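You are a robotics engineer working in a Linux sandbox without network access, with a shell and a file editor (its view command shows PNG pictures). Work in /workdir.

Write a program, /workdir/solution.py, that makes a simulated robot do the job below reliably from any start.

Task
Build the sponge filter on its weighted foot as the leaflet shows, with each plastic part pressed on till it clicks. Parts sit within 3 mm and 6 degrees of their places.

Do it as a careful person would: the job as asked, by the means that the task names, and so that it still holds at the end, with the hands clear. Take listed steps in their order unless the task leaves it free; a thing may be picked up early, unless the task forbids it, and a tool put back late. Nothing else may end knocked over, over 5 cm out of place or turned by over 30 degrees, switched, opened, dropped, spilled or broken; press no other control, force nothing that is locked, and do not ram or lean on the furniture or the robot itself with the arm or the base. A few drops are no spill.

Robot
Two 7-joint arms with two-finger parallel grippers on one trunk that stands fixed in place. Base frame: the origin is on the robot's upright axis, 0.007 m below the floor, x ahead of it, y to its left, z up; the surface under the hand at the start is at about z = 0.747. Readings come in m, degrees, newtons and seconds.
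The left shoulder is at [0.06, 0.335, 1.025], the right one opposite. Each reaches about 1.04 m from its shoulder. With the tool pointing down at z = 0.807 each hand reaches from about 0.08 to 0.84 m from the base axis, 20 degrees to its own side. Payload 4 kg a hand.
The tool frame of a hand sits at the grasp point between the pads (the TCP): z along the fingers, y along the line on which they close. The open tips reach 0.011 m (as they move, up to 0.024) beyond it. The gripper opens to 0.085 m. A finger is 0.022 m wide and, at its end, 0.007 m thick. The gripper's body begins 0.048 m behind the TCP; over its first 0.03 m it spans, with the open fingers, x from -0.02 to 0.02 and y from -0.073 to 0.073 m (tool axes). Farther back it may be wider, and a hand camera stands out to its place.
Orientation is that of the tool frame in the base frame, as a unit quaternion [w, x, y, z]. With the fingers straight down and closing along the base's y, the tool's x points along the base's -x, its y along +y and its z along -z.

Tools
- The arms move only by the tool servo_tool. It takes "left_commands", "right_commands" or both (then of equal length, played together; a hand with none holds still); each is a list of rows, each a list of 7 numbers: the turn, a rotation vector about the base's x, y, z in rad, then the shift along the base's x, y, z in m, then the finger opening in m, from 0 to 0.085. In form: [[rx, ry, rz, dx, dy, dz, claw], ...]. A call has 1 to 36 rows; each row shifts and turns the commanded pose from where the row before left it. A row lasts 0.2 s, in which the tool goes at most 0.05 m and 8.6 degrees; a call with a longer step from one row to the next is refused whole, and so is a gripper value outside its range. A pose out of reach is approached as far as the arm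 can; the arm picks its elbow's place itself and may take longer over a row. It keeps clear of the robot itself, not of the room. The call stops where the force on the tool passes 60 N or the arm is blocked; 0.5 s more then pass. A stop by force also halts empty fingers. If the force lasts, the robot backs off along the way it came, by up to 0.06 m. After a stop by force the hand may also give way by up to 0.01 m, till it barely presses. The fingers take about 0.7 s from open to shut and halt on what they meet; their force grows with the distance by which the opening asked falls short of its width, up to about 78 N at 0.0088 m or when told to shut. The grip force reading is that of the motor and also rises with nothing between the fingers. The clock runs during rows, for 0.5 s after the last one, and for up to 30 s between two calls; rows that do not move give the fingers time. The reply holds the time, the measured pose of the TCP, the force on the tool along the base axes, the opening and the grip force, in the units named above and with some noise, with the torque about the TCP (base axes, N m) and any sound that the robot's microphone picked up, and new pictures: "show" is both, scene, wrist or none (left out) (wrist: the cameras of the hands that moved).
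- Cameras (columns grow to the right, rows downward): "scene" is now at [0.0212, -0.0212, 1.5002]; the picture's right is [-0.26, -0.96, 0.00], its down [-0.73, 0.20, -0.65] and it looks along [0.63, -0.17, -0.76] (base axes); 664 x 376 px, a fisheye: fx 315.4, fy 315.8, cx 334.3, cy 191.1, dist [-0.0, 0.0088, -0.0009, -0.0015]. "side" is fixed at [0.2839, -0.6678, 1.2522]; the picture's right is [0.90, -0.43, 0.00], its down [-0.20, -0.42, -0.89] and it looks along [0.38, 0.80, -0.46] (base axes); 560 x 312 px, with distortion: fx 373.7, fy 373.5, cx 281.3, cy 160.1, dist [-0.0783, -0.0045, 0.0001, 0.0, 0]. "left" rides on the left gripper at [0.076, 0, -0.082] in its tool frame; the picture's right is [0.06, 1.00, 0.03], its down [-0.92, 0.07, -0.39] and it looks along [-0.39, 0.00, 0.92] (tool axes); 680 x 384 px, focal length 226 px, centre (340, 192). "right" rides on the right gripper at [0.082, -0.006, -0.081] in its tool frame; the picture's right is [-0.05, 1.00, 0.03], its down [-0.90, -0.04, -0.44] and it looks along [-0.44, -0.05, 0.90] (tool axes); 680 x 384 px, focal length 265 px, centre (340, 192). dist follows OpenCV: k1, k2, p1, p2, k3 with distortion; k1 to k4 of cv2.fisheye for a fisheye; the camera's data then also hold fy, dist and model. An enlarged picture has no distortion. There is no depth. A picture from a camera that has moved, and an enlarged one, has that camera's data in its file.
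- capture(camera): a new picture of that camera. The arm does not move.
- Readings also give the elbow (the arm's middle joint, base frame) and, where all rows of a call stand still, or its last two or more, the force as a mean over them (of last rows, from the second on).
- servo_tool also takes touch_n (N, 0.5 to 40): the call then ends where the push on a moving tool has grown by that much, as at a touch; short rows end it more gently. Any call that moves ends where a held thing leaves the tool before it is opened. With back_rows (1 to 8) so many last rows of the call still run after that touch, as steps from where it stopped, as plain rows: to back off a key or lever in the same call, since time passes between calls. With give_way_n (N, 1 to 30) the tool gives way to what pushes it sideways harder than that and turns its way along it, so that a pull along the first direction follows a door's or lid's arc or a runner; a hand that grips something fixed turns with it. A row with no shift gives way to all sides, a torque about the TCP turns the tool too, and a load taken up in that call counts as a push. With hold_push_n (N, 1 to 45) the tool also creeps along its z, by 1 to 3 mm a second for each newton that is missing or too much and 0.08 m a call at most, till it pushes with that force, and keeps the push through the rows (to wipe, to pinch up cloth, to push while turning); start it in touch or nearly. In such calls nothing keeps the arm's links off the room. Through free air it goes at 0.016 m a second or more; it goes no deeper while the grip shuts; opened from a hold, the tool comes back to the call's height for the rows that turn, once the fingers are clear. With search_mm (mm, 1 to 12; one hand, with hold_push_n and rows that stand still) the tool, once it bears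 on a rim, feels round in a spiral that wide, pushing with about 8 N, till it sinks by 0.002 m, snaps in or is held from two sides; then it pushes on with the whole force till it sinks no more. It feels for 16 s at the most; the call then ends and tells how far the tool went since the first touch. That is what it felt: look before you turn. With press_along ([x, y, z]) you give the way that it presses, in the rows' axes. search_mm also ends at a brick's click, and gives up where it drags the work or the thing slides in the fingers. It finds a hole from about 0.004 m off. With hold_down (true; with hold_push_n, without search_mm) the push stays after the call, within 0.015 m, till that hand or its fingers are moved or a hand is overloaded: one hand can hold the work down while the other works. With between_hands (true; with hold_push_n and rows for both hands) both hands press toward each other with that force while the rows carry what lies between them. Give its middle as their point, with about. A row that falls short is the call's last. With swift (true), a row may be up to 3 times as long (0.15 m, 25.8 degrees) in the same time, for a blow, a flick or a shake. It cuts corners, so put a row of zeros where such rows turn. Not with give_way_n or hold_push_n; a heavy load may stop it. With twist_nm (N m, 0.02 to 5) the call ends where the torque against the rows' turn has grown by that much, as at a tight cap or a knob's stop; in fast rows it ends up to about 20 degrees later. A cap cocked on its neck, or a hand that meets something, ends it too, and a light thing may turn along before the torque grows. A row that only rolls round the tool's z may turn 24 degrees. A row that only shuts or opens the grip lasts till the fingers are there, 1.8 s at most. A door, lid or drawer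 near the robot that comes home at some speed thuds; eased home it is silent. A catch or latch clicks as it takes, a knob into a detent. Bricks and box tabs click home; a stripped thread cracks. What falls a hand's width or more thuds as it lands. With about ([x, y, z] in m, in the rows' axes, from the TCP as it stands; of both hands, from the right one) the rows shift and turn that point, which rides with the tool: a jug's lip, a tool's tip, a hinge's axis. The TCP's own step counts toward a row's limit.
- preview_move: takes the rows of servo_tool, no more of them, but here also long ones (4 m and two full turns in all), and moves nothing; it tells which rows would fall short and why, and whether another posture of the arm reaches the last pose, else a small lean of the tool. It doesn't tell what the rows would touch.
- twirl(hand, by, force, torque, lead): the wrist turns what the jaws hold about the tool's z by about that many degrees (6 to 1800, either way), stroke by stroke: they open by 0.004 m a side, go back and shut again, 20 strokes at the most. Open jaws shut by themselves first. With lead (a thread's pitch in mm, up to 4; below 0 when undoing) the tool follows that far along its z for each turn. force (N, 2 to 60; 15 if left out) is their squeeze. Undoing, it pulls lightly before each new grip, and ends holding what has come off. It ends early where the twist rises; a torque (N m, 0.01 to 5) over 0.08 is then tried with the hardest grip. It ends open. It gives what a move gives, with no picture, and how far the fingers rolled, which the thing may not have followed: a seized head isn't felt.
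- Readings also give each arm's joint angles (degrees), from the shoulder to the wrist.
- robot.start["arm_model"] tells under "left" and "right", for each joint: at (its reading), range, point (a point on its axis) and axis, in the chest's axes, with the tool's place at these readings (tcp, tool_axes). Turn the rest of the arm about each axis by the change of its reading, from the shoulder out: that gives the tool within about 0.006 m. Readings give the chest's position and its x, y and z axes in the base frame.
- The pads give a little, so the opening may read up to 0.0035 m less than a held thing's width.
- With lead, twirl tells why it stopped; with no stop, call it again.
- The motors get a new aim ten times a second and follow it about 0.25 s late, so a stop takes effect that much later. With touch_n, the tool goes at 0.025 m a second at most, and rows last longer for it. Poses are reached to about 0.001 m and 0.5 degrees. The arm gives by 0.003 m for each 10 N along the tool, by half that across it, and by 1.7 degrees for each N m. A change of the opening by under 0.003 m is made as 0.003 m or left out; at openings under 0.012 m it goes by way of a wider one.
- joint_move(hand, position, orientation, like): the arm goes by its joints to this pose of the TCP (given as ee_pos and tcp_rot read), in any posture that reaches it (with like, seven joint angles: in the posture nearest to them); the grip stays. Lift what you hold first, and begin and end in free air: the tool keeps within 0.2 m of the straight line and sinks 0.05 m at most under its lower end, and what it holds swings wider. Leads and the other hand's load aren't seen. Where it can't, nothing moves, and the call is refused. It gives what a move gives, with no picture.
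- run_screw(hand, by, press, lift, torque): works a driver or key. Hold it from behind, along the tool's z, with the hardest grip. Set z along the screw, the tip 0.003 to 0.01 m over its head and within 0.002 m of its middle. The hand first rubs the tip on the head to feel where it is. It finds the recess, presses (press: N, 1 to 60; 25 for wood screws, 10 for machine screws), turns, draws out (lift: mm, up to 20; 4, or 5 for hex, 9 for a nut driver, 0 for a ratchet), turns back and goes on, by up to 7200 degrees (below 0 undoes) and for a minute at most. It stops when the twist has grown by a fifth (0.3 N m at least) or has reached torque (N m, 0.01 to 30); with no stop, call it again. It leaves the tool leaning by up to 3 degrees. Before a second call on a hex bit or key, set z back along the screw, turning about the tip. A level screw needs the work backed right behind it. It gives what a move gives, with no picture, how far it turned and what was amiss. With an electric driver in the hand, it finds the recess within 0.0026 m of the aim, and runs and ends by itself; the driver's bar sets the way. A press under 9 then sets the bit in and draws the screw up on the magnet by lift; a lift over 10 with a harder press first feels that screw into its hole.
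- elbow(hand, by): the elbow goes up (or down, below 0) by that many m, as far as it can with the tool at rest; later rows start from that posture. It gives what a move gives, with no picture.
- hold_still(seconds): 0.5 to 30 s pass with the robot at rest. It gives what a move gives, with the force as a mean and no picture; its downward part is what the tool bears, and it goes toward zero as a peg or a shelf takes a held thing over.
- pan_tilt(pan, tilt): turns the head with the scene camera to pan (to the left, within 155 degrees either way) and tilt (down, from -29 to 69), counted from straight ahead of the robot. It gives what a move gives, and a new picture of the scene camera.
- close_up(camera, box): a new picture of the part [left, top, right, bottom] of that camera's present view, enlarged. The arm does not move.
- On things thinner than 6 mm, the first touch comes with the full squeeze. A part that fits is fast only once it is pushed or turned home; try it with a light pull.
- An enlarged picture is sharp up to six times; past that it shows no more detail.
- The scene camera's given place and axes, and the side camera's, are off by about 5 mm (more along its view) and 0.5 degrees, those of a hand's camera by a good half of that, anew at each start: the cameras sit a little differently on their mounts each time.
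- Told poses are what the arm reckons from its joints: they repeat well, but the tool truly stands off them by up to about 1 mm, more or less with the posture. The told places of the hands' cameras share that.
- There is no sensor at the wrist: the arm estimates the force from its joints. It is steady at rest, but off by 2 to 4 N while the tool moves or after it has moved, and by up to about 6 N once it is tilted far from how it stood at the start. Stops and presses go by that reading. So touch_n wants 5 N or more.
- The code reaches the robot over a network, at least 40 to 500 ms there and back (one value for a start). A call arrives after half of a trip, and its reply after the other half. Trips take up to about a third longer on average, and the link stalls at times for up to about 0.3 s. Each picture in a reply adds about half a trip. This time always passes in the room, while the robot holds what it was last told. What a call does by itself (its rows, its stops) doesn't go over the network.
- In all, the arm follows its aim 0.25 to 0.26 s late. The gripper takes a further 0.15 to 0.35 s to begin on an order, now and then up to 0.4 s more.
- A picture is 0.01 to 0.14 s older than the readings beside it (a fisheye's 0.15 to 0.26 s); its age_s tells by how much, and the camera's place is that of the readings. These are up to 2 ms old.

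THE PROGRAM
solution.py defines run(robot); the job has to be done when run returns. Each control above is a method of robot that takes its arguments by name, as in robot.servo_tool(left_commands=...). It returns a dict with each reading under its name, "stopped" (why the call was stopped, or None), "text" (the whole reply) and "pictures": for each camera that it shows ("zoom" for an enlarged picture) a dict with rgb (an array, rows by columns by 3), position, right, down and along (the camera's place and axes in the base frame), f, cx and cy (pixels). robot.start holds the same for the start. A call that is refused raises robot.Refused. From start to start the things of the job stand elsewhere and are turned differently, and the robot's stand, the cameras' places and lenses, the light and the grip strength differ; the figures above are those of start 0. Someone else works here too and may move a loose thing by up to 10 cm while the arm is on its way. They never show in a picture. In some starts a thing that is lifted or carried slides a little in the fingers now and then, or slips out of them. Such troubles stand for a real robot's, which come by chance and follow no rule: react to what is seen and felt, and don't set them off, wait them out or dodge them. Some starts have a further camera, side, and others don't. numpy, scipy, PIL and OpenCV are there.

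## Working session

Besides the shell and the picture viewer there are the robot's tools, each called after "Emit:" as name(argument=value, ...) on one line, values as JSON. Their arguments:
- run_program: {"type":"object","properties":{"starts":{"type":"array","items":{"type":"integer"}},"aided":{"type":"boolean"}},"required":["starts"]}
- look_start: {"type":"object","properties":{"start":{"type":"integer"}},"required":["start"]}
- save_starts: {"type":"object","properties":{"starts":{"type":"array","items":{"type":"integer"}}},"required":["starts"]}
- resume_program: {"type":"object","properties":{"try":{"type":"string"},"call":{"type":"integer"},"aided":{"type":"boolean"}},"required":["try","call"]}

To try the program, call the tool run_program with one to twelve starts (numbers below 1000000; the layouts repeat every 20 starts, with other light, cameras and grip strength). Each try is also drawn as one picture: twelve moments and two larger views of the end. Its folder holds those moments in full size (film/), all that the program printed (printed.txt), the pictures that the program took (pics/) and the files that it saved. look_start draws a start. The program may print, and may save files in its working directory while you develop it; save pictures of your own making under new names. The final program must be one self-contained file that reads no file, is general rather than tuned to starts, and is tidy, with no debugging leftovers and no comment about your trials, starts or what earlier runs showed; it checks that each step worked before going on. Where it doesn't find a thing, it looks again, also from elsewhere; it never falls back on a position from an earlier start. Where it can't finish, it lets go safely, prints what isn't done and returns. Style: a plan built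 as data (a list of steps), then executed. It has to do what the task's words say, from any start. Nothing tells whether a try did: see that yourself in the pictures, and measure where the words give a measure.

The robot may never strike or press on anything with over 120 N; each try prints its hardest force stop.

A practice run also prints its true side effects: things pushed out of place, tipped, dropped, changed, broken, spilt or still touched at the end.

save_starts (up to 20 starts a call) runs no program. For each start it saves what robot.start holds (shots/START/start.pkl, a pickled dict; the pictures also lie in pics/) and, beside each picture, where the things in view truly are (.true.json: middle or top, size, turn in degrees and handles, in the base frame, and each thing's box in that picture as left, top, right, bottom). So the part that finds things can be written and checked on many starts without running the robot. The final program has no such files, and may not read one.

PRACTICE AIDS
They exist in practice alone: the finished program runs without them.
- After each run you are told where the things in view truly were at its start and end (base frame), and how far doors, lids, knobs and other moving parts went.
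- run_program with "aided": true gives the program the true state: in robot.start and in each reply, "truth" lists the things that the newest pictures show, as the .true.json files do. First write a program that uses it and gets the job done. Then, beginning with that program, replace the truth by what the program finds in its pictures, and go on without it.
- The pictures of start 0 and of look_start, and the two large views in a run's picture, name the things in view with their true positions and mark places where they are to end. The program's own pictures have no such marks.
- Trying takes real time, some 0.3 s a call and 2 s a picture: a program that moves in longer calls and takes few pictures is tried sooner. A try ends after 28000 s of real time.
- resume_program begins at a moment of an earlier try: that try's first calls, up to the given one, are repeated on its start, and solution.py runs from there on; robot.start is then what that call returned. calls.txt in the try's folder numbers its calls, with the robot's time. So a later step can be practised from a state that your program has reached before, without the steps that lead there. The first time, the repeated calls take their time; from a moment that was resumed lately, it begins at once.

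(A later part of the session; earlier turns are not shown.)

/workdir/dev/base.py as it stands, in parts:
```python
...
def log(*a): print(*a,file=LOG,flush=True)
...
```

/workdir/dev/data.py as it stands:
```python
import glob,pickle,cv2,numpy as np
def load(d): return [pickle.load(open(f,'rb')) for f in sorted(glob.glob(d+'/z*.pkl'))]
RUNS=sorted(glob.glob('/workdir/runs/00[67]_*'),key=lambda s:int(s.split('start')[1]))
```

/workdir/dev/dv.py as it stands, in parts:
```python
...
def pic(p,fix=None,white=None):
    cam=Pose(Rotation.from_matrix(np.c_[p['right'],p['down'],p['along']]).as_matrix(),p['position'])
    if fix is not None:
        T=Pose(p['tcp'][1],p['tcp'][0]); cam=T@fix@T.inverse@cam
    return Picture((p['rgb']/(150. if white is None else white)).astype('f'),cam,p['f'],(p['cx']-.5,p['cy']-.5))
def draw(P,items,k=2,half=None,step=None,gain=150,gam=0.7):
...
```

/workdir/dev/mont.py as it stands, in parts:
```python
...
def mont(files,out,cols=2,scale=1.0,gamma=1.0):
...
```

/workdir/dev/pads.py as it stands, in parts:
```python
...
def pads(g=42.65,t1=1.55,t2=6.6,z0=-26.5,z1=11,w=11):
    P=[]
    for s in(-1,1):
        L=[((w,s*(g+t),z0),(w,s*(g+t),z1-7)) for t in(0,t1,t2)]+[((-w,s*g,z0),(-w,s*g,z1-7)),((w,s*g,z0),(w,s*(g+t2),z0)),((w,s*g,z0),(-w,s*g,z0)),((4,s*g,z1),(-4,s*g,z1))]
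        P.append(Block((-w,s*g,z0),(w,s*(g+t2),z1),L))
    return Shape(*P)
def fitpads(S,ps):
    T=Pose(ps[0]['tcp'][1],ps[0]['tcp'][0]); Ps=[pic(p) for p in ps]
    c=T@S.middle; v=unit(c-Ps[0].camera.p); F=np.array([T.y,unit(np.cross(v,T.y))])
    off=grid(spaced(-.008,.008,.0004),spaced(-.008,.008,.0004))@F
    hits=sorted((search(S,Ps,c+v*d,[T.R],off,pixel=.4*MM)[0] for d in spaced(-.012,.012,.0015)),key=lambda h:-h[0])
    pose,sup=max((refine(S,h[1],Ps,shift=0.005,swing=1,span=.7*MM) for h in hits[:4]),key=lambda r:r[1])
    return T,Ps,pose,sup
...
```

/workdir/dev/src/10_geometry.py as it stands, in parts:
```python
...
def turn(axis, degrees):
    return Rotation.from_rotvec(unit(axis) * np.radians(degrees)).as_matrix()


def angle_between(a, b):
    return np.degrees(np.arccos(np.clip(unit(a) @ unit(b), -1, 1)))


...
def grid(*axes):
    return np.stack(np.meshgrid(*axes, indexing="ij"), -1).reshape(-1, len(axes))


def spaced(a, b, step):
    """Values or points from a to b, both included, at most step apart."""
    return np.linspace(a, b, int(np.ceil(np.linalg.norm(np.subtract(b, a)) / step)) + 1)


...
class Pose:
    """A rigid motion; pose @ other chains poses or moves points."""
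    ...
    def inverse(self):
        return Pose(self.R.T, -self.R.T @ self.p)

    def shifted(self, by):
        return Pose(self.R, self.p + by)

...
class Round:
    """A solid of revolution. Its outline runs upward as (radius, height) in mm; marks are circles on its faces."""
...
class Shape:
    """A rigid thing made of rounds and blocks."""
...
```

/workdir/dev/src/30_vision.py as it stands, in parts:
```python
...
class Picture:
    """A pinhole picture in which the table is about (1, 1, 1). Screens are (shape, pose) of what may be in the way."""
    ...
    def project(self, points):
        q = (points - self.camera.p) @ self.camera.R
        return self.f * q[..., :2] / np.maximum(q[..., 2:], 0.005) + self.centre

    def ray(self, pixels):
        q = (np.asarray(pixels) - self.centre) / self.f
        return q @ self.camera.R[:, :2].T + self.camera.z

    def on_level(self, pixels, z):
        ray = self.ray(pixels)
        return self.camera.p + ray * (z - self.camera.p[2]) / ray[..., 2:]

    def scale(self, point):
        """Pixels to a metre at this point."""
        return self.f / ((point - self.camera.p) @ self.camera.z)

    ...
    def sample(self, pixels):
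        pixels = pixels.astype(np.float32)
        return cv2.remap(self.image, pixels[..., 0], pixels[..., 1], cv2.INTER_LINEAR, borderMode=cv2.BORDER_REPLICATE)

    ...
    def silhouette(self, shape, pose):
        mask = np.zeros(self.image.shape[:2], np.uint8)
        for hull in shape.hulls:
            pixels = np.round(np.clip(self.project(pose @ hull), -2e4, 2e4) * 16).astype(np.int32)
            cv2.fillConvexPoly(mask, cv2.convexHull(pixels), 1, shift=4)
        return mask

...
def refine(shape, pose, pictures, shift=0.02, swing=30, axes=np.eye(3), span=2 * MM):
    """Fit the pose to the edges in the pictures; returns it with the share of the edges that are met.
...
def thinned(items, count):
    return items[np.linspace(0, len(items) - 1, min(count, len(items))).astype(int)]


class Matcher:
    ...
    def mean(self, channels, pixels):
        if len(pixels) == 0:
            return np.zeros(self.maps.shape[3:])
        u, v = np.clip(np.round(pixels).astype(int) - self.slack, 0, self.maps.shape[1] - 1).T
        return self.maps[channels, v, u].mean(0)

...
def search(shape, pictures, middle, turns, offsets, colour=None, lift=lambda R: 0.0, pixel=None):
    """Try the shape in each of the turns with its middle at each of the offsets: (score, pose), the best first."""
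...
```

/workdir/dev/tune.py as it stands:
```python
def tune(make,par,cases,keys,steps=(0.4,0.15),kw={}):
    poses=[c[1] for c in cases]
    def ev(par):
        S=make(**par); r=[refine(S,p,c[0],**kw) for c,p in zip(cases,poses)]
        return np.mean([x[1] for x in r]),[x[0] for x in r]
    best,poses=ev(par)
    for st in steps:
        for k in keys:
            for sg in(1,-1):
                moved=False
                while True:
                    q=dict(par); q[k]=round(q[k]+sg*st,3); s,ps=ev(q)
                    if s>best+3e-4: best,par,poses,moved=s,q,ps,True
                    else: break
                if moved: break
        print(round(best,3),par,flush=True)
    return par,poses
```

View /workdir/v/a.png

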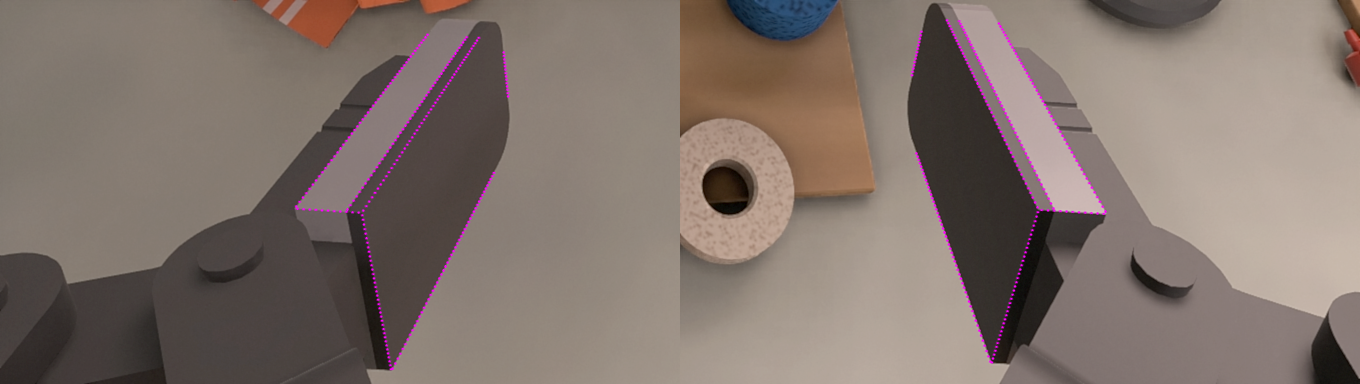

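```bash
cd /workdir && sed -i 's/spaced(-.012,.012,.0015)/spaced(-.021,.021,.0015)/; s/spaced(-.008,.008,.0004),spaced(-.008,.008,.0004)/spaced(-.011,.011,.0004),spaced(-.011,.011,.0004)/' dev/pads.py && cat > /tmp/a.py <<'E'
__name__='x'
exec(open('/workdir/dev/pads.py').read())
F={};E=[]
for d in RUNS:
    D=load(d)
    for h in('left','right'):
        T,Ps,pose,sup=fitpads(pads(),[p for p in D if p['tag']=='finger' and p['hand']==h])
        e=T.inverse@pose; F[d,h]=(e.inverse.R,e.inverse.p); E.append(np.r_[e.p*1000,np.degrees(Rotation.from_matrix(e.R).as_rotvec()),sup])
        if sup<0.9 or np.linalg.norm(e.p)>0.008: print(d,h,E[-1])
print(np.mean(E,0),np.std(E,0))
pickle.dump(F,open('/workdir/dev/fix.pkl','wb'))
E
python3 /tmp/a.py
cat > dev/shapes.py <<'E'
def foot(h=10,r2=39.5,top=14,rp=7,c=1,b=0.5): return Shape(Round([(45-b,0),(45,b),(45,h),(r2,top),(rp,top),(rp,28-c),(rp-c,28)]))
def core(r=11,ri=7.5): return Shape(Round([(r,0),(r,100)],[(ri,100),(ri,0)]))
def cap(f=4,rb=14.5,h=28,r2=12,h2=31,rn=7.5,c=1,rd=5.5,rf=23): return Shape(Round([(rf,0),(rf,f),(rb,f),(rb,h),(r2,h2),(rn,h2),(rn,42-c),(rn-c,42)],[(rd,42)]))
def tube(r=10,ri=8.5,L=56): return Shape(Round([(r,0),(r,L)],[(ri,L),(ri,0)]))
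def spout(r=13.5,h=29,r2=10.5,h2=32,rn=4,c=.7,ri=11,rz=8,hz=21,lz=28.5): return Shape(Round([(r,0),(r,h),(r2,h2),(rn,h2),(rn,40-c),(rn-c,40)],[(ri,0)]),Round([(rz,5),(rz,lz)],[(rz-2,lz)],Pose(turn(Y,90),Z*hz*MM)))
def inlet(r=8,h=13,r2=4,h2=15,rs=2.2,h3=20,rb=2.8,rt=1.8,ri=5): return Shape(Round([(r,0),(r,h),(r2,h2),(rs,h2),(rs,h3),(rb,h3),(rt,26)],[(ri,0)]))
def stone(r=6,c=1): return Shape(Round([(r-c,0),(r,c),(r,30-c),(r-c,30)]))
def ring(H): return lambda r=28.5,ri=12.5,h=H: Shape(Round([(r,0),(r,h)],[(ri,0),(ri,h)]))
MAKE={'weighted filter foot':foot,'slotted core':core,'sponge cap':cap,'lift tube':tube,'outlet spout':spout,'air inlet':inlet,'air stone':stone,'ceramic ring':ring(20),'coarse sponge':ring(36),'fine sponge':ring(28)}
FIX={k:Pose(*v) for k,v in pickle.load(open('/workdir/dev/fix.pkl','rb')).items()}
def fam(tilt,spin=0,step=12,top=360): return [turn(Z,y)@turn(Y,tilt)@turn(Z,spin) for y in range(0,top,step)]
E
cat > /tmp/b.py <<'E'
exec(open('/workdir/dev/dv.py').read()); exec(open('/workdir/dev/shapes.py').read())
res={}
for n,mk in MAKE.items():
  S=mk(); E=[]; t0=time.time()
  for d in RUNS:
    ps=[p for p in load(d) if p['tag']==n][:3]; t=ps[-1]['truth'][n]
    Ps=[pic(p,FIX[d,p['hand']]) for p in ps]
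    turns=[np.eye(3)] if t['tilt']==0 else fam(t['tilt'],79)+fam(t['tilt'],-79) if 'spout' in n else fam(t['tilt'])
    a=spaced(-.003,.003,.0005)
    hits=search(S,Ps,np.array(t['centre']),turns,grid(a,a,a)*(3 if 'spout' in n else 1))
    pose,sup=max((refine(S,h[1],Ps) for h in hits[:3]),key=lambda r:r[1])
    c=pose@(S.middle+(X*.0075 if 'spout' in n else 0))
    E.append(np.r_[(c-t['centre'])*1000,angle_between(pose.z,Z)-t['tilt'],sup]); res[n,d]=(pose.R,pose.p)
  print(n,np.median(E,0),np.std(E,0),np.abs(E).max(0),round(time.time()-t0))
pickle.dump(res,open('/workdir/dev/poses.pkl','wb'))
E
python3 /tmp/b.py
```

```text
/workdir/runs/006_start0 left [-3.7   2.41 10.28 -0.08  0.02 -0.16  0.75]
/workdir/runs/007_start2 left [-0.69  4.41  7.65  0.14  0.39  0.25  0.59]
/workdir/runs/007_start7 left [ 0.64 -1.03 -0.53  0.2   0.08 -0.17  0.9 ]
/workdir/runs/007_start8 left [-0.48  3.23  8.44 -0.    0.22  0.17  0.56]
/workdir/runs/007_start8 right [ 3.44 -4.72 -5.7   0.19  0.08 -0.06  0.99]
/workdir/runs/007_start11 right [ 1.87 -2.72  1.97 -0.18 -0.08 -0.1   0.9 ]
/workdir/runs/007_start19 left [ 0.38  2.78 -1.39  0.24 -0.11  0.17  0.88]
[0.4  0.18 0.45 0.05 0.03 0.   0.92] [2.16 2.72 3.76 0.18 0.18 0.23 0.11]
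weighted filter foot [0.01 0.45 0.17 0.33 0.48] [0.78 0.62 0.83 0.25 0.06] [1.68 1.67 2.58 0.84 0.56] 1
slotted core [ 0.31 -0.29 -1.    0.2   0.67] [0.6  0.71 0.75 0.25 0.07] [1.67 1.26 2.44 1.1  0.75] 1
sponge cap [-0.2   0.19 -0.12  0.08  0.62] [0.68 0.52 0.54 0.05 0.03] [1.45 1.1  0.95 0.23 0.67] 2
lift tube [-0.07  0.06 -0.11 -0.03  0.72] [0.79 0.54 0.92 0.42 0.11] [2.23 1.13 1.68 1.51 0.84] 3
outlet spout [ 0.38 -0.82 -0.53 -0.09  0.56] [4.9  4.57 1.41 0.36 0.06] [14.54 14.12  3.01  0.72  0.63] 6
air inlet [-0.16 -0.08 -0.61 -0.21  0.79] [0.53 0.47 0.75 0.28 0.04] [1.14 0.87 1.34 0.85 0.83] 4
air stone [ 0.11 -0.07 -0.08  0.13  0.86] [0.62 0.62 0.72 0.06 0.05] [1.46 1.03 1.54 0.24 0.94] 1
ceramic ring [-0.57 -0.06  0.31  0.15  0.73] [0.95 0.46 1.13 0.24 0.03] [1.93 1.05 3.46 0.67 0.77] 2
coarse sponge [-0.41  0.03 -0.35  0.14  0.76] [0.93 0.67 0.58 0.18 0.05] [2.14 1.55 1.37 0.59 0.83] 2
fine sponge [-0.49  0.26 -0.41  0.11  0.78] [0.62 0.7  0.73 0.28 0.04] [1.37 1.53 2.67 0.67 0.82] 1
```

```bash
cd /workdir && cat > /tmp/a.py <<'E'
__name__='x'
exec(open('/workdir/dev/pads.py').read()); exec(open('/workdir/dev/shapes.py').read())
res=pickle.load(open('/workdir/dev/poses.pkl','rb')); out=[]
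for d in RUNS:
    if not d.endswith(('t0','t2','t8')): continue
    D=load(d); print(d,[p['gap'] for p in D if p['tag']=='full'])
    for n in('ceramic ring','fine sponge'): print((Pose(*res[n,d])@MAKE[n]().middle-D[-1]['truth'][n]['centre'])*1000)
    S=pads();T,Ps,pose,sup=fitpads(S,[p for p in D if p['tag']=='finger' and p['hand']=='left'])
    for i in range(3):
        pose,sup=refine(S,pose,Ps,shift=0.005,swing=1,span=1.5*MM); e=T.inverse@pose; print(np.r_[e.p*1000,np.degrees(Rotation.from_matrix(e.R).as_rotvec()),sup])
E
python3 /tmp/a.py
```

```text
/workdir/runs/006_start0 [0.0853, 0.0853]
[ 1.93 -0.53 -0.34]
[ 1.05 -0.61 -0.9 ]
[-3.7   2.41 10.28 -0.09  0.02 -0.17  0.75]
[-3.7   2.41 10.28 -0.09  0.02 -0.17  0.75]
[-3.7   2.41 10.28 -0.09  0.02 -0.17  0.75]
/workdir/runs/007_start2 [0.0851, 0.0851]
[-1.64 -0.7  -3.46]
[-1.37 -0.99 -2.67]
[-0.36  4.11  8.04 -0.12 -0.03 -0.    0.97]
[-0.36  4.11  8.04 -0.13 -0.05 -0.01  0.97]
[-0.36  4.11  8.04 -0.13 -0.05 -0.01  0.97]
/workdir/runs/007_start8 [0.0852, 0.0852]
[-0.67  0.29 -0.48]
[-1.04  0.29 -0.6 ]
[-0.16  3.03  8.09 -0.06  0.15  0.11  0.98]
[-0.16  3.03  8.09 -0.06  0.14  0.11  0.98]
[-0.16  3.03  8.09 -0.06  0.14  0.11  0.98]
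```

```bash
cd /workdir && python3 - <<'E'
f='dev/pads.py'; s=open(f).read()
s=s.replace("span=.7*MM) for h in hits[:4]),key=lambda r:r[1])","span=1.5*MM) for h in hits[:5]),key=lambda r:r[1])\n    pose,sup=max((refine(S,pose.shifted(pose.z*k*MM),Ps,shift=0.005,swing=1,span=.7*MM) for k in range(-4,5)),key=lambda r:r[1])")
open(f,'w').write(s)
E
cat > /tmp/a.py <<'E'
__name__='x'
exec(open('/workdir/dev/pads.py').read())
F={};E=[]
for d in RUNS:
    D=load(d)
    for h in('left','right'):
        g=[p['gap'] for p in D if p['tag']=='full' and p['hand']==h][0]
        T,Ps,pose,sup=fitpads(pads(g=g*500),[p for p in D if p['tag']=='finger' and p['hand']==h])
        e=T.inverse@pose; F[d,h]=(e.inverse.R,e.inverse.p); E.append(np.r_[e.p*1000,np.degrees(Rotation.from_matrix(e.R).as_rotvec()),sup,g*1000])
        if sup<0.9: print(d,h,E[-1])
print(np.mean(E,0),np.std(E,0))
pickle.dump(F,open('/workdir/dev/fix.pkl','wb'))
E
python3 /tmp/a.py; python3 /tmp/b.py | tail -3
cat > /tmp/c.py <<'E'
exec(open('/workdir/dev/dv.py').read()); exec(open('/workdir/dev/shapes.py').read()); exec(open('/workdir/dev/tune.py').read())
import inspect
res=pickle.load(open('/workdir/dev/poses.pkl','rb')); out=[]
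Z3=load('/workdir/runs/003_start0'); PAR={}
for n,mk in MAKE.items():
    par={k:v.default for k,v in inspect.signature(mk).parameters.items()}
    cases=[([pic(p,FIX[RUNS[0],p['hand']]) for p in Z3 if p['tag']==n],Pose(*res[n,RUNS[0]]))]*2
    cases+=[([pic(p,FIX[d,p['hand']]) for p in load(d) if p['tag']==n][:3],Pose(*res[n,d])) for d in RUNS[1:11]]
    print(n); par,poses=tune(mk,par,cases,list(par),steps=(0.8,0.4,0.15),kw=dict(span=1*MM)); PAR[n]=par
    if 'sponge' not in n or 'cap' in n:
      for P in cases[0][0]:
        S=mk(**par); pose,_=refine(S,poses[0],[P],shift=.001,swing=.3)
        out.append(draw(P,[(S,pose)],185/(S.reach*P.scale(pose.p)),190))
mont(out,'v/a.png',4)
E
python3 /tmp/c.py | awk 'NR%4==1||NR%4==0'
```

```text
/workdir/runs/006_start0 left [-3.69  2.39 12.61 -0.1   0.05 -0.24  0.89 85.3 ]
/workdir/runs/007_start7 left [ 0.88 -1.01 -0.72  0.21  0.11 -0.16  0.87 85.  ]
/workdir/runs/007_start19 left [ 0.54  2.79 -1.52  0.29 -0.12  0.23  0.85 85.1 ]
[ 0.5   0.17  0.48  0.04  0.01  0.    0.95 85.2 ] [2.15 2.69 4.   0.19 0.17 0.23 0.03 0.09]
ceramic ring [-0.36 -0.04  0.4   0.12  0.74] [0.66 0.4  0.49 0.22 0.03] [1.53 0.99 1.1  0.6  0.78] 2
coarse sponge [-0.27  0.18 -0.24  0.15  0.77] [0.61 0.54 0.49 0.15 0.05] [1.08 1.49 1.37 0.58 0.83] 2
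fine sponge [-0.44  0.31 -0.48  0.09  0.78] [0.43 0.61 0.42 0.21 0.03] [1.06 1.45 1.03 0.55 0.82] 1
weighted filter foot
0.632 {'h': 11.05, 'r2': 40.25, 'top': 16.1, 'rp': 7, 'c': 1, 'b': 0.35}
slotted core
0.703 {'r': 10.75, 'ri': 10.0}
sponge cap
0.8 {'f': 3.85, 'rb': 15.05, 'h': 28.9, 'r2': 7.2, 'h2': 31.8, 'rn': 7.5, 'c': 1, 'rd': 5.5, 'rf': 23}
lift tube
0.714 {'r': 10, 'ri': 8.45, 'L': 56.15}
outlet spout
0.681 {'r': 13.35, 'h': 29.25, 'r2': 10.9, 'h2': 32, 'rn': 4, 'c': 1.1, 'ri': 11.4, 'rz': 6.8, 'hz': 21, 'lz': 28.25}
air inlet
0.784 {'r': 8, 'h': 13, 'r2': 4, 'h2': 15, 'rs': 2.2, 'h3': 20, 'rb': 2.8, 'rt': 1.95, 'ri': 5.25}
air stone
0.872 {'r': 6, 'c': 1}
ceramic ring
0.847 {'r': 28.5, 'ri': 13.05, 'h': 20}
coarse sponge
0.827 {'r': 28.35, 'ri': 12.9, 'h': 36}
fine sponge
0.844 {'r': 28.35, 'ri': 12.9, 'h': 28}
```

View /workdir/v/a.png

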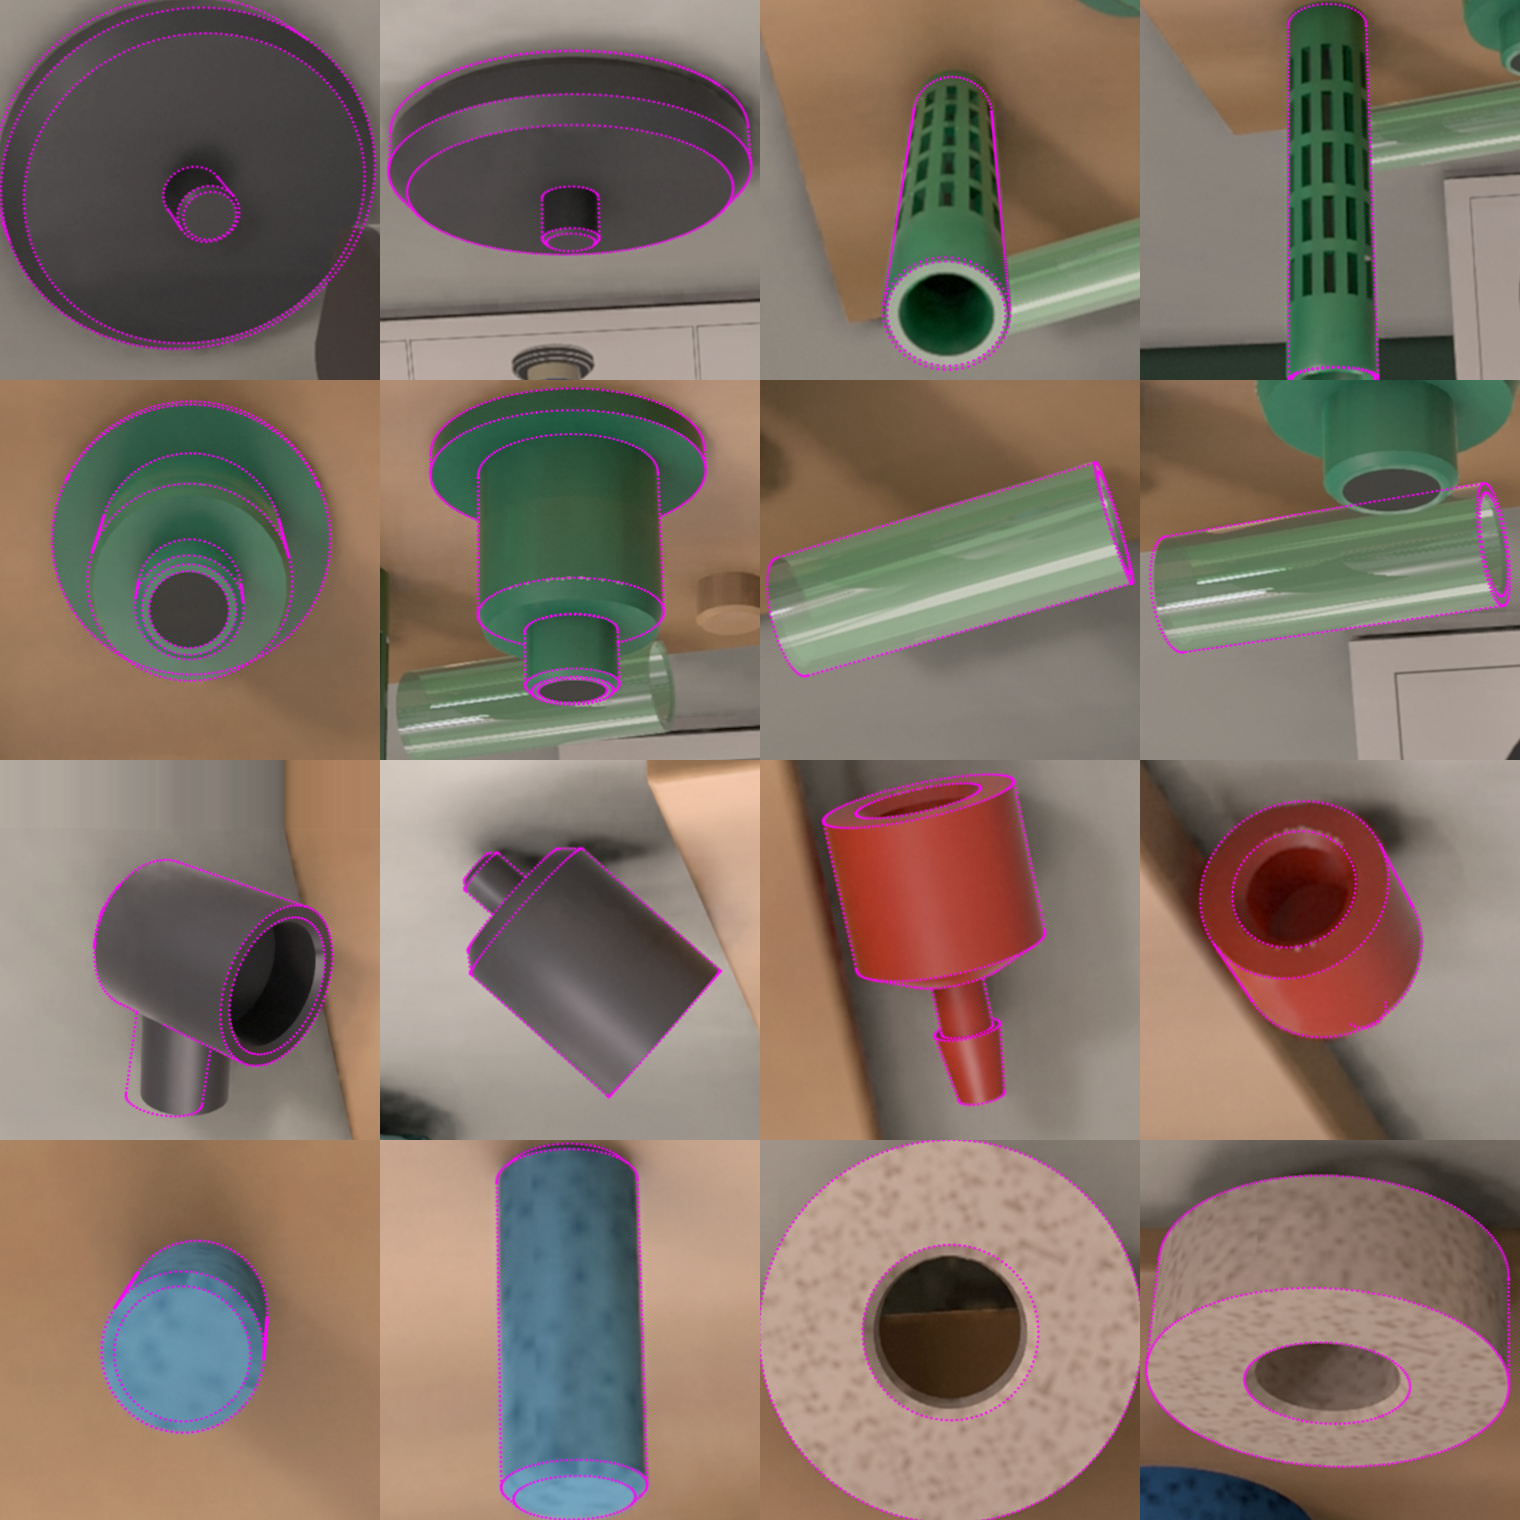

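```bash
cd /workdir && python3 - <<'E'
f='dev/shapes.py'; s=open(f).read()
s=s.replace("h=10,r2=39.5,top=14,rp=7,c=1,b=0.5","h=11,r2=40,top=16,rp=7,c=1,b=2")
s=s.replace("def core(r=11,ri=7.5): return Shape(Round([(r,0),(r,100)],[(ri,100),(ri,0)]))","def core(r=11,ri=8,c=1): return Shape(Round([(r,0),(r,100-c),(r-c,100)],[(ri,100),(ri,0)]))")
s=s.replace("rb=14.5,h=28,r2=12,h2=31","rb=15,h=29,r2=12.5,h2=32")
s=s.replace("r2=10.5,h2=32,rn=4,c=.7,ri=11,rz=8,hz=21,lz=28.5","r2=11,h2=32,rn=4,c=1,ri=11.5,rz=8,hz=19,lz=28.5")
s=s.replace("ri=12.5","ri=13")
open(f,'w').write(s)
E
cat > /tmp/d.py <<'E'
exec(open('/workdir/dev/dv.py').read()); exec(open('/workdir/dev/shapes.py').read()); exec(open('/workdir/dev/tune.py').read())
import inspect
res=pickle.load(open('/workdir/dev/poses.pkl','rb')); out=[]
Z3=load('/workdir/runs/003_start0'); PAR={}
for n in ('weighted filter foot','slotted core','sponge cap','outlet spout'):
    mk=MAKE[n]
    par={k:v.default for k,v in inspect.signature(mk).parameters.items()}
    cases=[([pic(p,FIX[RUNS[0],p['hand']]) for p in Z3 if p['tag']==n],Pose(*res[n,RUNS[0]]))]*2
    cases+=[([pic(p,FIX[d,p['hand']]) for p in load(d) if p['tag']==n][:3],Pose(*res[n,d])) for d in RUNS[1:11]]
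    if 'spout' in n:
        sc=sorted((round(np.mean([refine(mk(**{**par,'hz':hz,'rz':rz}),c[1],c[0],span=3*MM)[1] for c in cases]),3),hz,rz) for hz in(16,17,18,19,20,21,22) for rz in (7,7.5,8)); print(sc[-3:]); par['hz'],par['rz']=sc[-1][1:]
        cases=[(c[0],refine(mk(**par),c[1],c[0],span=3*MM)[0]) for c in cases]
    print(n); par,poses=tune(mk,par,cases,list(par),steps=(0.25,),kw=dict(span=1*MM)); PAR[n]=par
    for P,po in [(P,poses[0]) for P in cases[0][0]]+([(cases[i][0][1],poses[i]) for i in (2,3,4,5)] if 'spout' in n else []):
        S=mk(**par); pose,_=refine(S,po,[P],shift=.001,swing=.3)
        out.append(draw(P,[(S,pose)],150/(S.reach*P.scale(pose.p)),170))
mont(out,'v/a.png',4)
E
python3 /tmp/d.py
```

```text
weighted filter foot
0.73 {'h': 10.75, 'r2': 40, 'top': 15.75, 'rp': 7, 'c': 1, 'b': 3.25}
slotted core
0.741 {'r': 10.75, 'ri': 8, 'c': 0.75}
sponge cap
0.797 {'f': 4, 'rb': 15, 'h': 29, 'r2': 7.0, 'h2': 32, 'rn': 7.5, 'c': 1, 'rd': 5.5, 'rf': 23}
[(np.float64(0.665), 19, 7), (np.float64(0.666), 20, 7.5), (np.float64(0.666), 20, 8)]
outlet spout
0.707 {'r': 13.5, 'h': 29.25, 'r2': 11, 'h2': 32, 'rn': 4, 'c': 1, 'ri': 11.5, 'rz': 7.75, 'hz': 20, 'lz': 28.0}
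```

View /workdir/v/a.png

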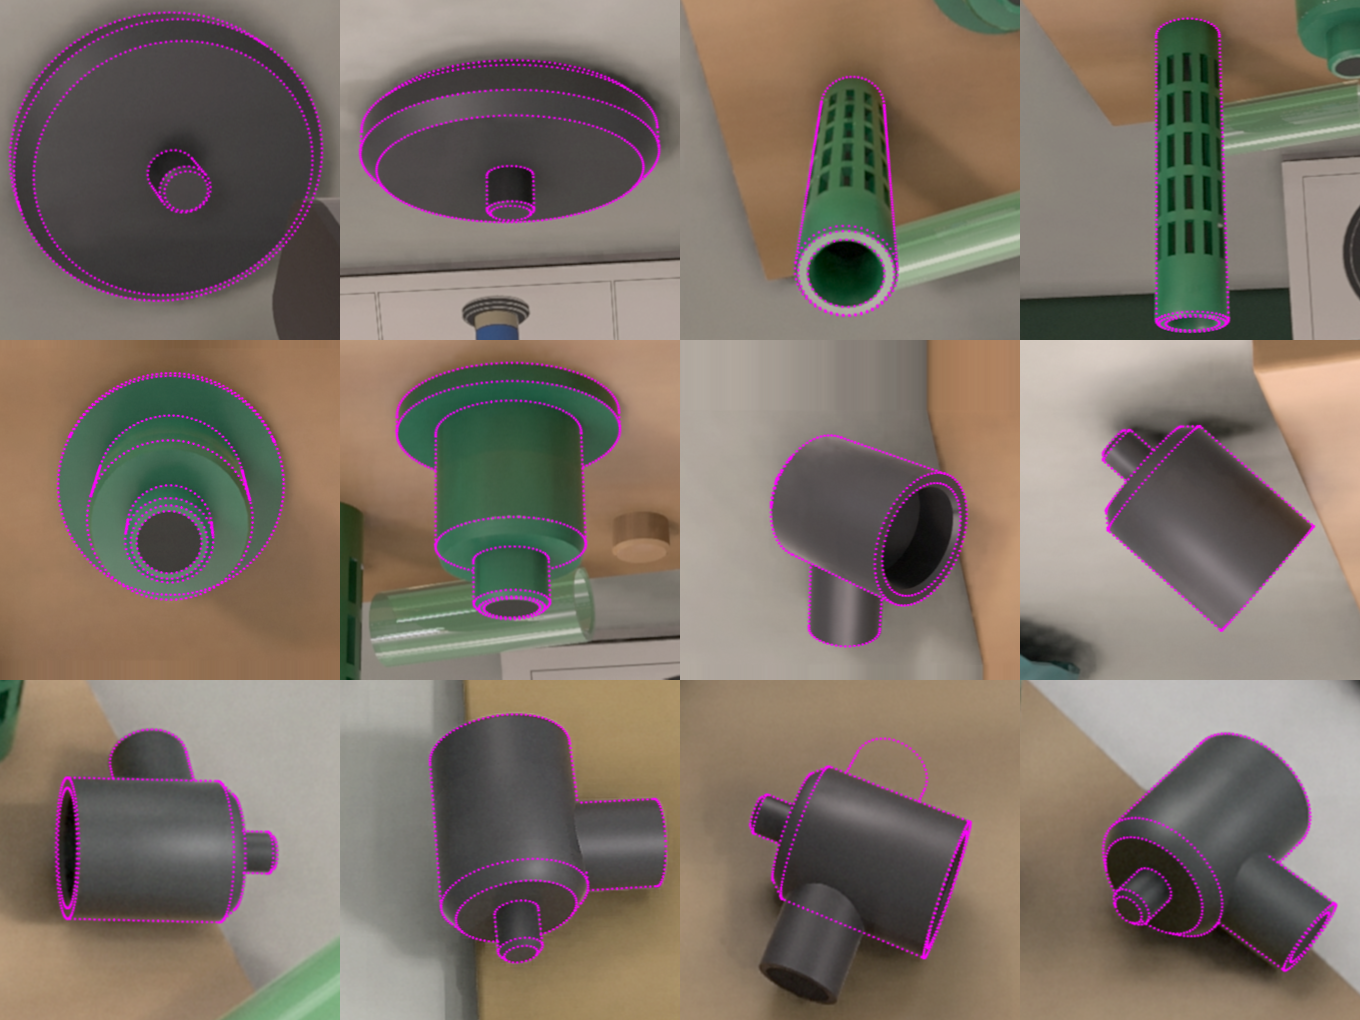

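```bash
cd /workdir && python3 - <<'E'
f='dev/shapes.py'; s=open(f).read()
s=s.replace("c=1,b=2","c=1,b=3").replace("r=11,ri=8,c=1","r=10.8,ri=8,c=.8").replace("r2=12.5,h2=32","r2=12,h2=32").replace("h=29,r2=11","h=29.4,r2=11").replace("rz=8,hz=19,lz=28.5","rz=7.75,hz=20,lz=28.1")
open(f,'w').write(s)
E
cat > /tmp/a.py <<'E'
exec(open('/workdir/dev/dv.py').read()); exec(open('/workdir/dev/shapes.py').read())
def fish(p,P):
    q=(P-p['position'])@np.c_[p['right'],p['down'],p['along']]
    r=np.hypot(q[...,0],q[...,1]); t=np.arctan2(r,q[...,2]); k=p['dist']; t=t*(1+k[0]*t**2+k[1]*t**4+k[2]*t**6+k[3]*t**8)
    return np.stack([p['cx']+p['f']*t*q[...,0]/r,p['cy']+p['fy']*t*q[...,1]/r],-1)
for d in RUNS[:5]:
    D=load(d)
    for p in [p for p in D if p['tag'] in('finger','tile')][1::2]:
        P=pic(p); full=[q for q in D if q['tag'] in('full','scene') and q['hand']==p['hand']][0]; F=pic(full)
        uv=grid(np.arange(10,P.size[0]-10,6),np.arange(10,P.size[1]-10,6))[None].astype('f'); pts=P.camera.p+P.ray(uv)
        P.image=cv2.GaussianBlur(P.image,(0,0),4)
        a=P.sample(uv)[0]*150; b=F.sample(F.project(pts) if p['hand'] else fish(full,pts))[0]*150
        L=b.mean(1); o=np.argsort(L); n=len(o)
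        print(d[-6:],p['tag'],*[(int(L[i].mean()),np.median(a[i]/b[i].clip(1),0)) for i in (o[:n//8],o[n//2-n//8:n//2],o[-n//8:])])
E
python3 /tmp/a.py | sed 's/array//g; s/, dtype=float32//g'
```

```text
start0 finger (19, ([1.02, 1.09, 1.16])) (93, ([1.  , 1.02, 1.07])) (149, ([0.99, 1.  , 1.05]))
start0 finger (41, ([1.15, 1.08, 1.17])) (144, ([1.09, 1.02, 1.14])) (187, ([1.06, 1.01, 1.13]))
start0 tile (64, ([1.04, 1.05, 1.05])) (149, ([0.99, 0.99, 0.99])) (234, ([1.  , 0.98, 0.98]))
start1 finger (17, ([1.27, 1.16, 1.23])) (76, ([1.14, 1.1 , 1.16])) (120, ([1.17, 1.11, 1.17]))
start1 finger (29, ([1.32, 1.31, 1.29])) (110, ([1.28, 1.25, 1.23])) (138, ([1.24, 1.21, 1.19]))
start1 tile (42, ([1.14, 1.16, 1.19])) (111, ([1.12, 1.13, 1.13])) (141, ([1.1, 1.1, 1.1]))
start2 finger (20, ([1.01, 0.96, 1.01])) (92, ([0.99, 0.93, 0.87])) (147, ([0.96, 0.92, 0.98]))
start2 finger (27, ([1.21, 1.21, 1.23])) (139, ([1.14, 1.14, 1.17])) (164, ([1.12, 1.12, 1.15]))
start2 tile (42, ([1.17, 1.17, 1.2 ])) (117, ([1.12, 1.12, 1.12])) (160, ([1.12, 1.12, 1.12]))
start3 finger (18, ([1.23, 1.12, 1.18])) (88, ([1.16, 1.1 , 1.13])) (164, ([1.12, 1.06, 1.08]))
start3 finger (34, ([1.33, 1.24, 1.27])) (106, ([1.26, 1.17, 1.22])) (173, ([1.21, 1.12, 1.15]))
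start3 tile (42, ([1.12, 1.14, 1.14])) (94, ([1.1 , 1.1 , 1.11])) (156, ([1.07, 1.07, 1.07]))
start4 finger (17, ([1.04, 0.99, 1.  ])) (120, ([1.01, 0.97, 1.  ])) (155, ([1.01, 0.98, 1.01]))
start4 finger (34, ([1.04, 1.11, 1.05])) (125, ([1.07, 1.11, 1.05])) (168, ([1.05, 1.09, 1.05]))
start4 tile (58, ([1.03, 1.03, 1.04])) (145, ([1.01, 1.01, 1.01])) (203, ([1., 1., 1.]))
```

```bash
cd /workdir && cat >> dev/src/30_vision.py <<'E'
def tones(image):
    """Lightness, redness and blueness of each pixel, as logarithms; all three are 0 for the table."""
    r, g, b = np.moveaxis(np.log(image + 0.05) - np.log(1.05), -1, 0)
    return np.stack([(r + g + b) / 3, r - g, b - g], -1)


def commonest_colour(colours):
    """The colour round which most of these colours lie."""
    spread = tones(colours / np.median(colours)) / (0.25, 0.05, 0.05)
    near = np.linalg.norm(thinned(spread, 150)[:, None] - spread, axis=2) < 1.5
    return np.median(colours[near[near.sum(1).argmax()]], 0) + 1e-3


def table_map(pictures, level):
    """Close-ups from one place, joined to a picture of the table's plane at 1 mm a pixel and evened out in light."""
    (near, far), (right, left) = WORK_AREA
    eye = pictures[0].camera.p
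    chart = Picture(np.zeros((round((far - near) / MM), round((left - right) / MM), 3), np.float32),
                    Pose(np.c_[-Y, -X, -Z], eye), (eye[2] - level) / MM, ((left - eye[1]) / MM, (far - eye[0]) / MM))
    points = chart.on_level(np.dstack(np.meshgrid(*map(np.arange, chart.size))), level)
    total = np.full((*points.shape[:2], 1), 1e-6)
    for picture in pictures:
        pixels = picture.project(points)
        weight = np.minimum(pixels, picture.size - 1 - pixels).min(2, keepdims=True).clip(0, 40)
        chart.image += picture.sample(pixels) * weight
        total += weight
    chart.image /= total
    small = cv2.resize(chart.image, None, fx=0.125, fy=0.125, interpolation=cv2.INTER_AREA)
    light = np.ones_like(small)
    for sigma in (20, 12, 8):
        bare = np.float32(np.linalg.norm(tones(small / light) / (0.35, 0.09, 0.09), axis=2, keepdims=True) < 1).repeat(3, 2)
        light = ((cv2.GaussianBlur(small * bare, (0, 0), sigma) + 0.01 * light)
                 / (cv2.GaussianBlur(bare, (0, 0), sigma) + 0.01))
    chart.image /= cv2.resize(light, tuple(chart.size))
    chart.image[total[..., 0] < 1] = 1
    return chart


WORK_AREA = (0.3, 1.15), (-0.85, 0.8)
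E
cat >> dev/dv.py <<'E'
def chart_of(d,level=0.745):
    D=load(d); Ps=[pic(p) for p in D if p['tag']=='tile']
    sc=[p for p in D if p['tag']=='scene'][0]; F=pic(sc)
    def fish(P):
        q=(P-F.camera.p)@F.camera.R
        r=np.hypot(q[...,0],q[...,1]); t=np.arctan2(r,q[...,2]); k=sc['dist']; t=t*(1+k[0]*t**2+k[1]*t**4+k[2]*t**6+k[3]*t**8)
        return F.centre+F.f*(t/r)[...,None]*q[...,:2]
    F.image/=commonest_colour(F.sample(fish(grid(spaced(.4,.8,.01),spaced(-.5,.4,.02),[level]))[None])[0])
    for P in Ps:
        uv=grid(np.arange(10,P.size[0]-10,12),np.arange(10,P.size[1]-10,12))[None].astype('f')
        P.image*=np.median(F.sample(fish(P.camera.p+P.ray(uv)))[0]/(P.sample(uv)[0]+1e-3),0)
    return table_map(Ps,level),D[-1]['truth'],Ps
E
python3 /tmp/b.py | grep spout; cat > /tmp/a.py <<'E'
exec(open('/workdir/dev/dv.py').read()); exec(open('/workdir/dev/shapes.py').read())
import collections
res=pickle.load(open('/workdir/dev/poses.pkl','rb')); C=collections.defaultdict(list); off=[]
for d in RUNS:
    D=load(d); lev=D[-1]['truth']['weighted filter foot']['foot_top_z'][0]
    ch,T,_=chart_of(d,lev)
    a=spaced(-.025,.025,.001); S=foot(); po=Pose(*res['weighted filter foot',d])
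    o=search(S,[ch],po@S.middle,[np.eye(3)],grid(a,a,[0]))[0][1].p-po.p; off.append(o[:2]*1000)
    for n,mk in MAKE.items():
        S=mk(); po=Pose(*res[n,d]); a=spaced(-.007,.007,.001)
        p2=search(S,[ch],po@S.middle+o,[po.R],grid(a,a,[0]))[0][1]
        m=cv2.erode(ch.silhouette(S,p2),np.ones((3,3))); C[n,'head'].append(tones(ch.image[m>0]))
        for p in [p for p in D if p['tag']==n][:3]:
            full=[q for q in D if q['tag']=='full' and q['hand']==p['hand']][0]
            P=pic(p,FIX[d,p['hand']],commonest_colour(full['rgb'][100:300:6,150:530:6].reshape(-1,3).astype(float)))
            m=cv2.erode(P.silhouette(S,po),np.ones((7,7))); C[n,'hand'].append(tones(P.image[m>0]))
    for n in('tube board','sponge board','teal t-shirt','orange towel'):
        if n in T:
            u,v=ch.project(np.array(T[n]['centre'])).astype(int); w=ch.image[v-60:v+60,max(u-50,0):u+50].reshape(-1,3)
            if len(w): C[n,'head'].append(tones(w))
print(np.std(off,0),np.abs(off).max(0))
for k,L in C.items():
    med=np.array([np.median(x,0) for x in L]); al=np.vstack([thinned(x,300) for x in L])
    print(k[0][:14].ljust(14),k[1],'med',np.median(med,0),med.min(0),med.max(0),'px',*np.percentile(al,[10,90],axis=0))
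pickle.dump(dict(C),open('/workdir/dev/col.pkl','wb'))
E
python3 /tmp/a.py
```

```text
outlet spout [ 0.03 -0.2  -0.27 -0.16  0.67] [0.67 0.83 1.24 0.2  0.05] [1.19 1.65 2.98 0.55 0.8 ] 7
[5.5  6.56] [15.  16.5]
weighted filte head med [-0.79 -0.02  0.06] [-1.05 -0.06 -0.  ] [-0.37  0.01  0.09] px [-1.35 -0.05 -0.02] [-0.45  0.01  0.09]
weighted filte hand med [-1.09 -0.02  0.06] [-1.53 -0.13 -0.05] [-0.5   0.1   0.16] px [-1.39 -0.1  -0.04] [-0.6   0.07  0.15]
slotted core   head med [-1.12 -0.64 -0.37] [-1.34 -0.73 -0.52] [-0.94 -0.49 -0.28] px [-2.12 -0.92 -0.69] [-0.62 -0.32 -0.23]
slotted core   hand med [-1.01 -0.63 -0.37] [-1.41 -0.8  -0.49] [-0.57 -0.35 -0.26] px [-2.46 -1.06 -0.66] [-0.53 -0.22 -0.21]
sponge cap     head med [-1.02 -0.47 -0.28] [-1.26 -0.64 -0.44] [-0.82 -0.32 -0.13] px [-1.53 -0.87 -0.49] [-0.36 -0.15 -0.04]
sponge cap     hand med [-0.77 -0.59 -0.23] [-1.2  -1.02 -0.55] [-0.47 -0.41 -0.06] px [-1.21 -0.91 -0.49] [-0.44 -0.26 -0.07]
lift tube      head med [-0.28 -0.34 -0.21] [-0.72 -0.42 -0.32] [ 0.07 -0.25 -0.13] px [-0.59 -0.44 -0.32] [ 0.11 -0.19 -0.11]
lift tube      hand med [-0.14 -0.39 -0.19] [-0.57 -0.45 -0.36] [0.4  0.07 0.09] px [-0.51 -0.47 -0.33] [ 0.23 -0.19 -0.06]
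outlet spout   head med [-1.15 -0.    0.02] [-1.28 -0.04 -0.02] [-0.96  0.04  0.06] px [-1.84 -0.05 -0.11] [-0.76  0.09  0.07]
outlet spout   hand med [-0.98 -0.01  0.06] [-1.28 -0.11 -0.04] [-0.24  0.12  0.17] px [-1.43 -0.09 -0.06] [-0.51  0.1   0.14]
air inlet      head med [-0.96  0.92 -0.29] [-1.18  0.63 -0.65] [-0.72  1.15  0.14] px [-1.6   0.55 -0.64] [-0.43  1.15  0.07]
air inlet      hand med [-0.71  1.02 -0.26] [-0.97  0.7  -0.91] [-0.26  1.31  0.18] px [-1.16  0.69 -0.78] [-0.32  1.29  0.12]
air stone      head med [-0.67 -0.47  0.26] [-0.9  -0.59  0.16] [-0.32 -0.34  0.35] px [-1.09 -0.58  0.16] [-0.17 -0.32  0.34]
air stone      hand med [-0.29 -0.51  0.31] [-0.83 -0.67  0.13] [ 0.33 -0.3   0.44] px [-0.84 -0.62  0.18] [ 0.11 -0.34  0.4 ]
ceramic ring   head med [ 0.01  0.04 -0.15] [-0.29  0.01 -0.24] [ 0.08  0.12 -0.05] px [-0.76  0.01 -0.25] [ 0.12  0.11 -0.06]
ceramic ring   hand med [ 0.08  0.08 -0.11] [-0.33 -0.06 -0.27] [ 0.35  0.12 -0.  ] px [-1.12 -0.03 -0.29] [ 0.29  0.15 -0.02]
coarse sponge  head med [-0.87 -0.79  0.65] [-1.01 -1.17  0.54] [-0.71 -0.53  0.75] px [-1.46 -1.1   0.54] [-0.57 -0.54  0.76]
coarse sponge  hand med [-0.79 -0.78  0.68] [-1.32 -1.09  0.56] [-0.46 -0.48  0.78] px [-1.83 -1.06  0.55] [-0.47 -0.49  0.79]
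fine sponge    head med [-1.3   0.01  0.07] [-1.5  -0.03  0.04] [-1.02  0.05  0.12] px [-2.01 -0.04 -0.01] [-1.06  0.09  0.13]
fine sponge    hand med [-1.23  0.02  0.1 ] [-1.68 -0.08 -0.01] [-0.96  0.11  0.16] px [-2.26 -0.06 -0.04] [-0.94  0.12  0.18]
tube board     head med [-0.32  0.16 -0.25] [-0.61  0.12 -0.41] [-0.22  0.24 -0.15] px [-0.74 -0.02 -0.36] [-0.18  0.22 -0.15]
sponge board   head med [-0.49  0.17 -0.27] [-0.62  0.13 -0.45] [-0.23  0.27 -0.1 ] px [-1.11 -0.06 -0.4 ] [-0.24  0.23  0.16]
teal t-shirt   head med [-0.77 -0.53  0.09] [-0.9  -0.65  0.01] [-0.56 -0.38  0.19] px [-1.53 -0.64  0.01] [-0.38 -0.37  0.16]
orange towel   head med [-0.43  0.62 -0.73] [-0.82  0.38 -1.21] [-0.13  0.79 -0.26] px [-1.08  0.45 -1.12] [-0.09  0.79 -0.27]
```

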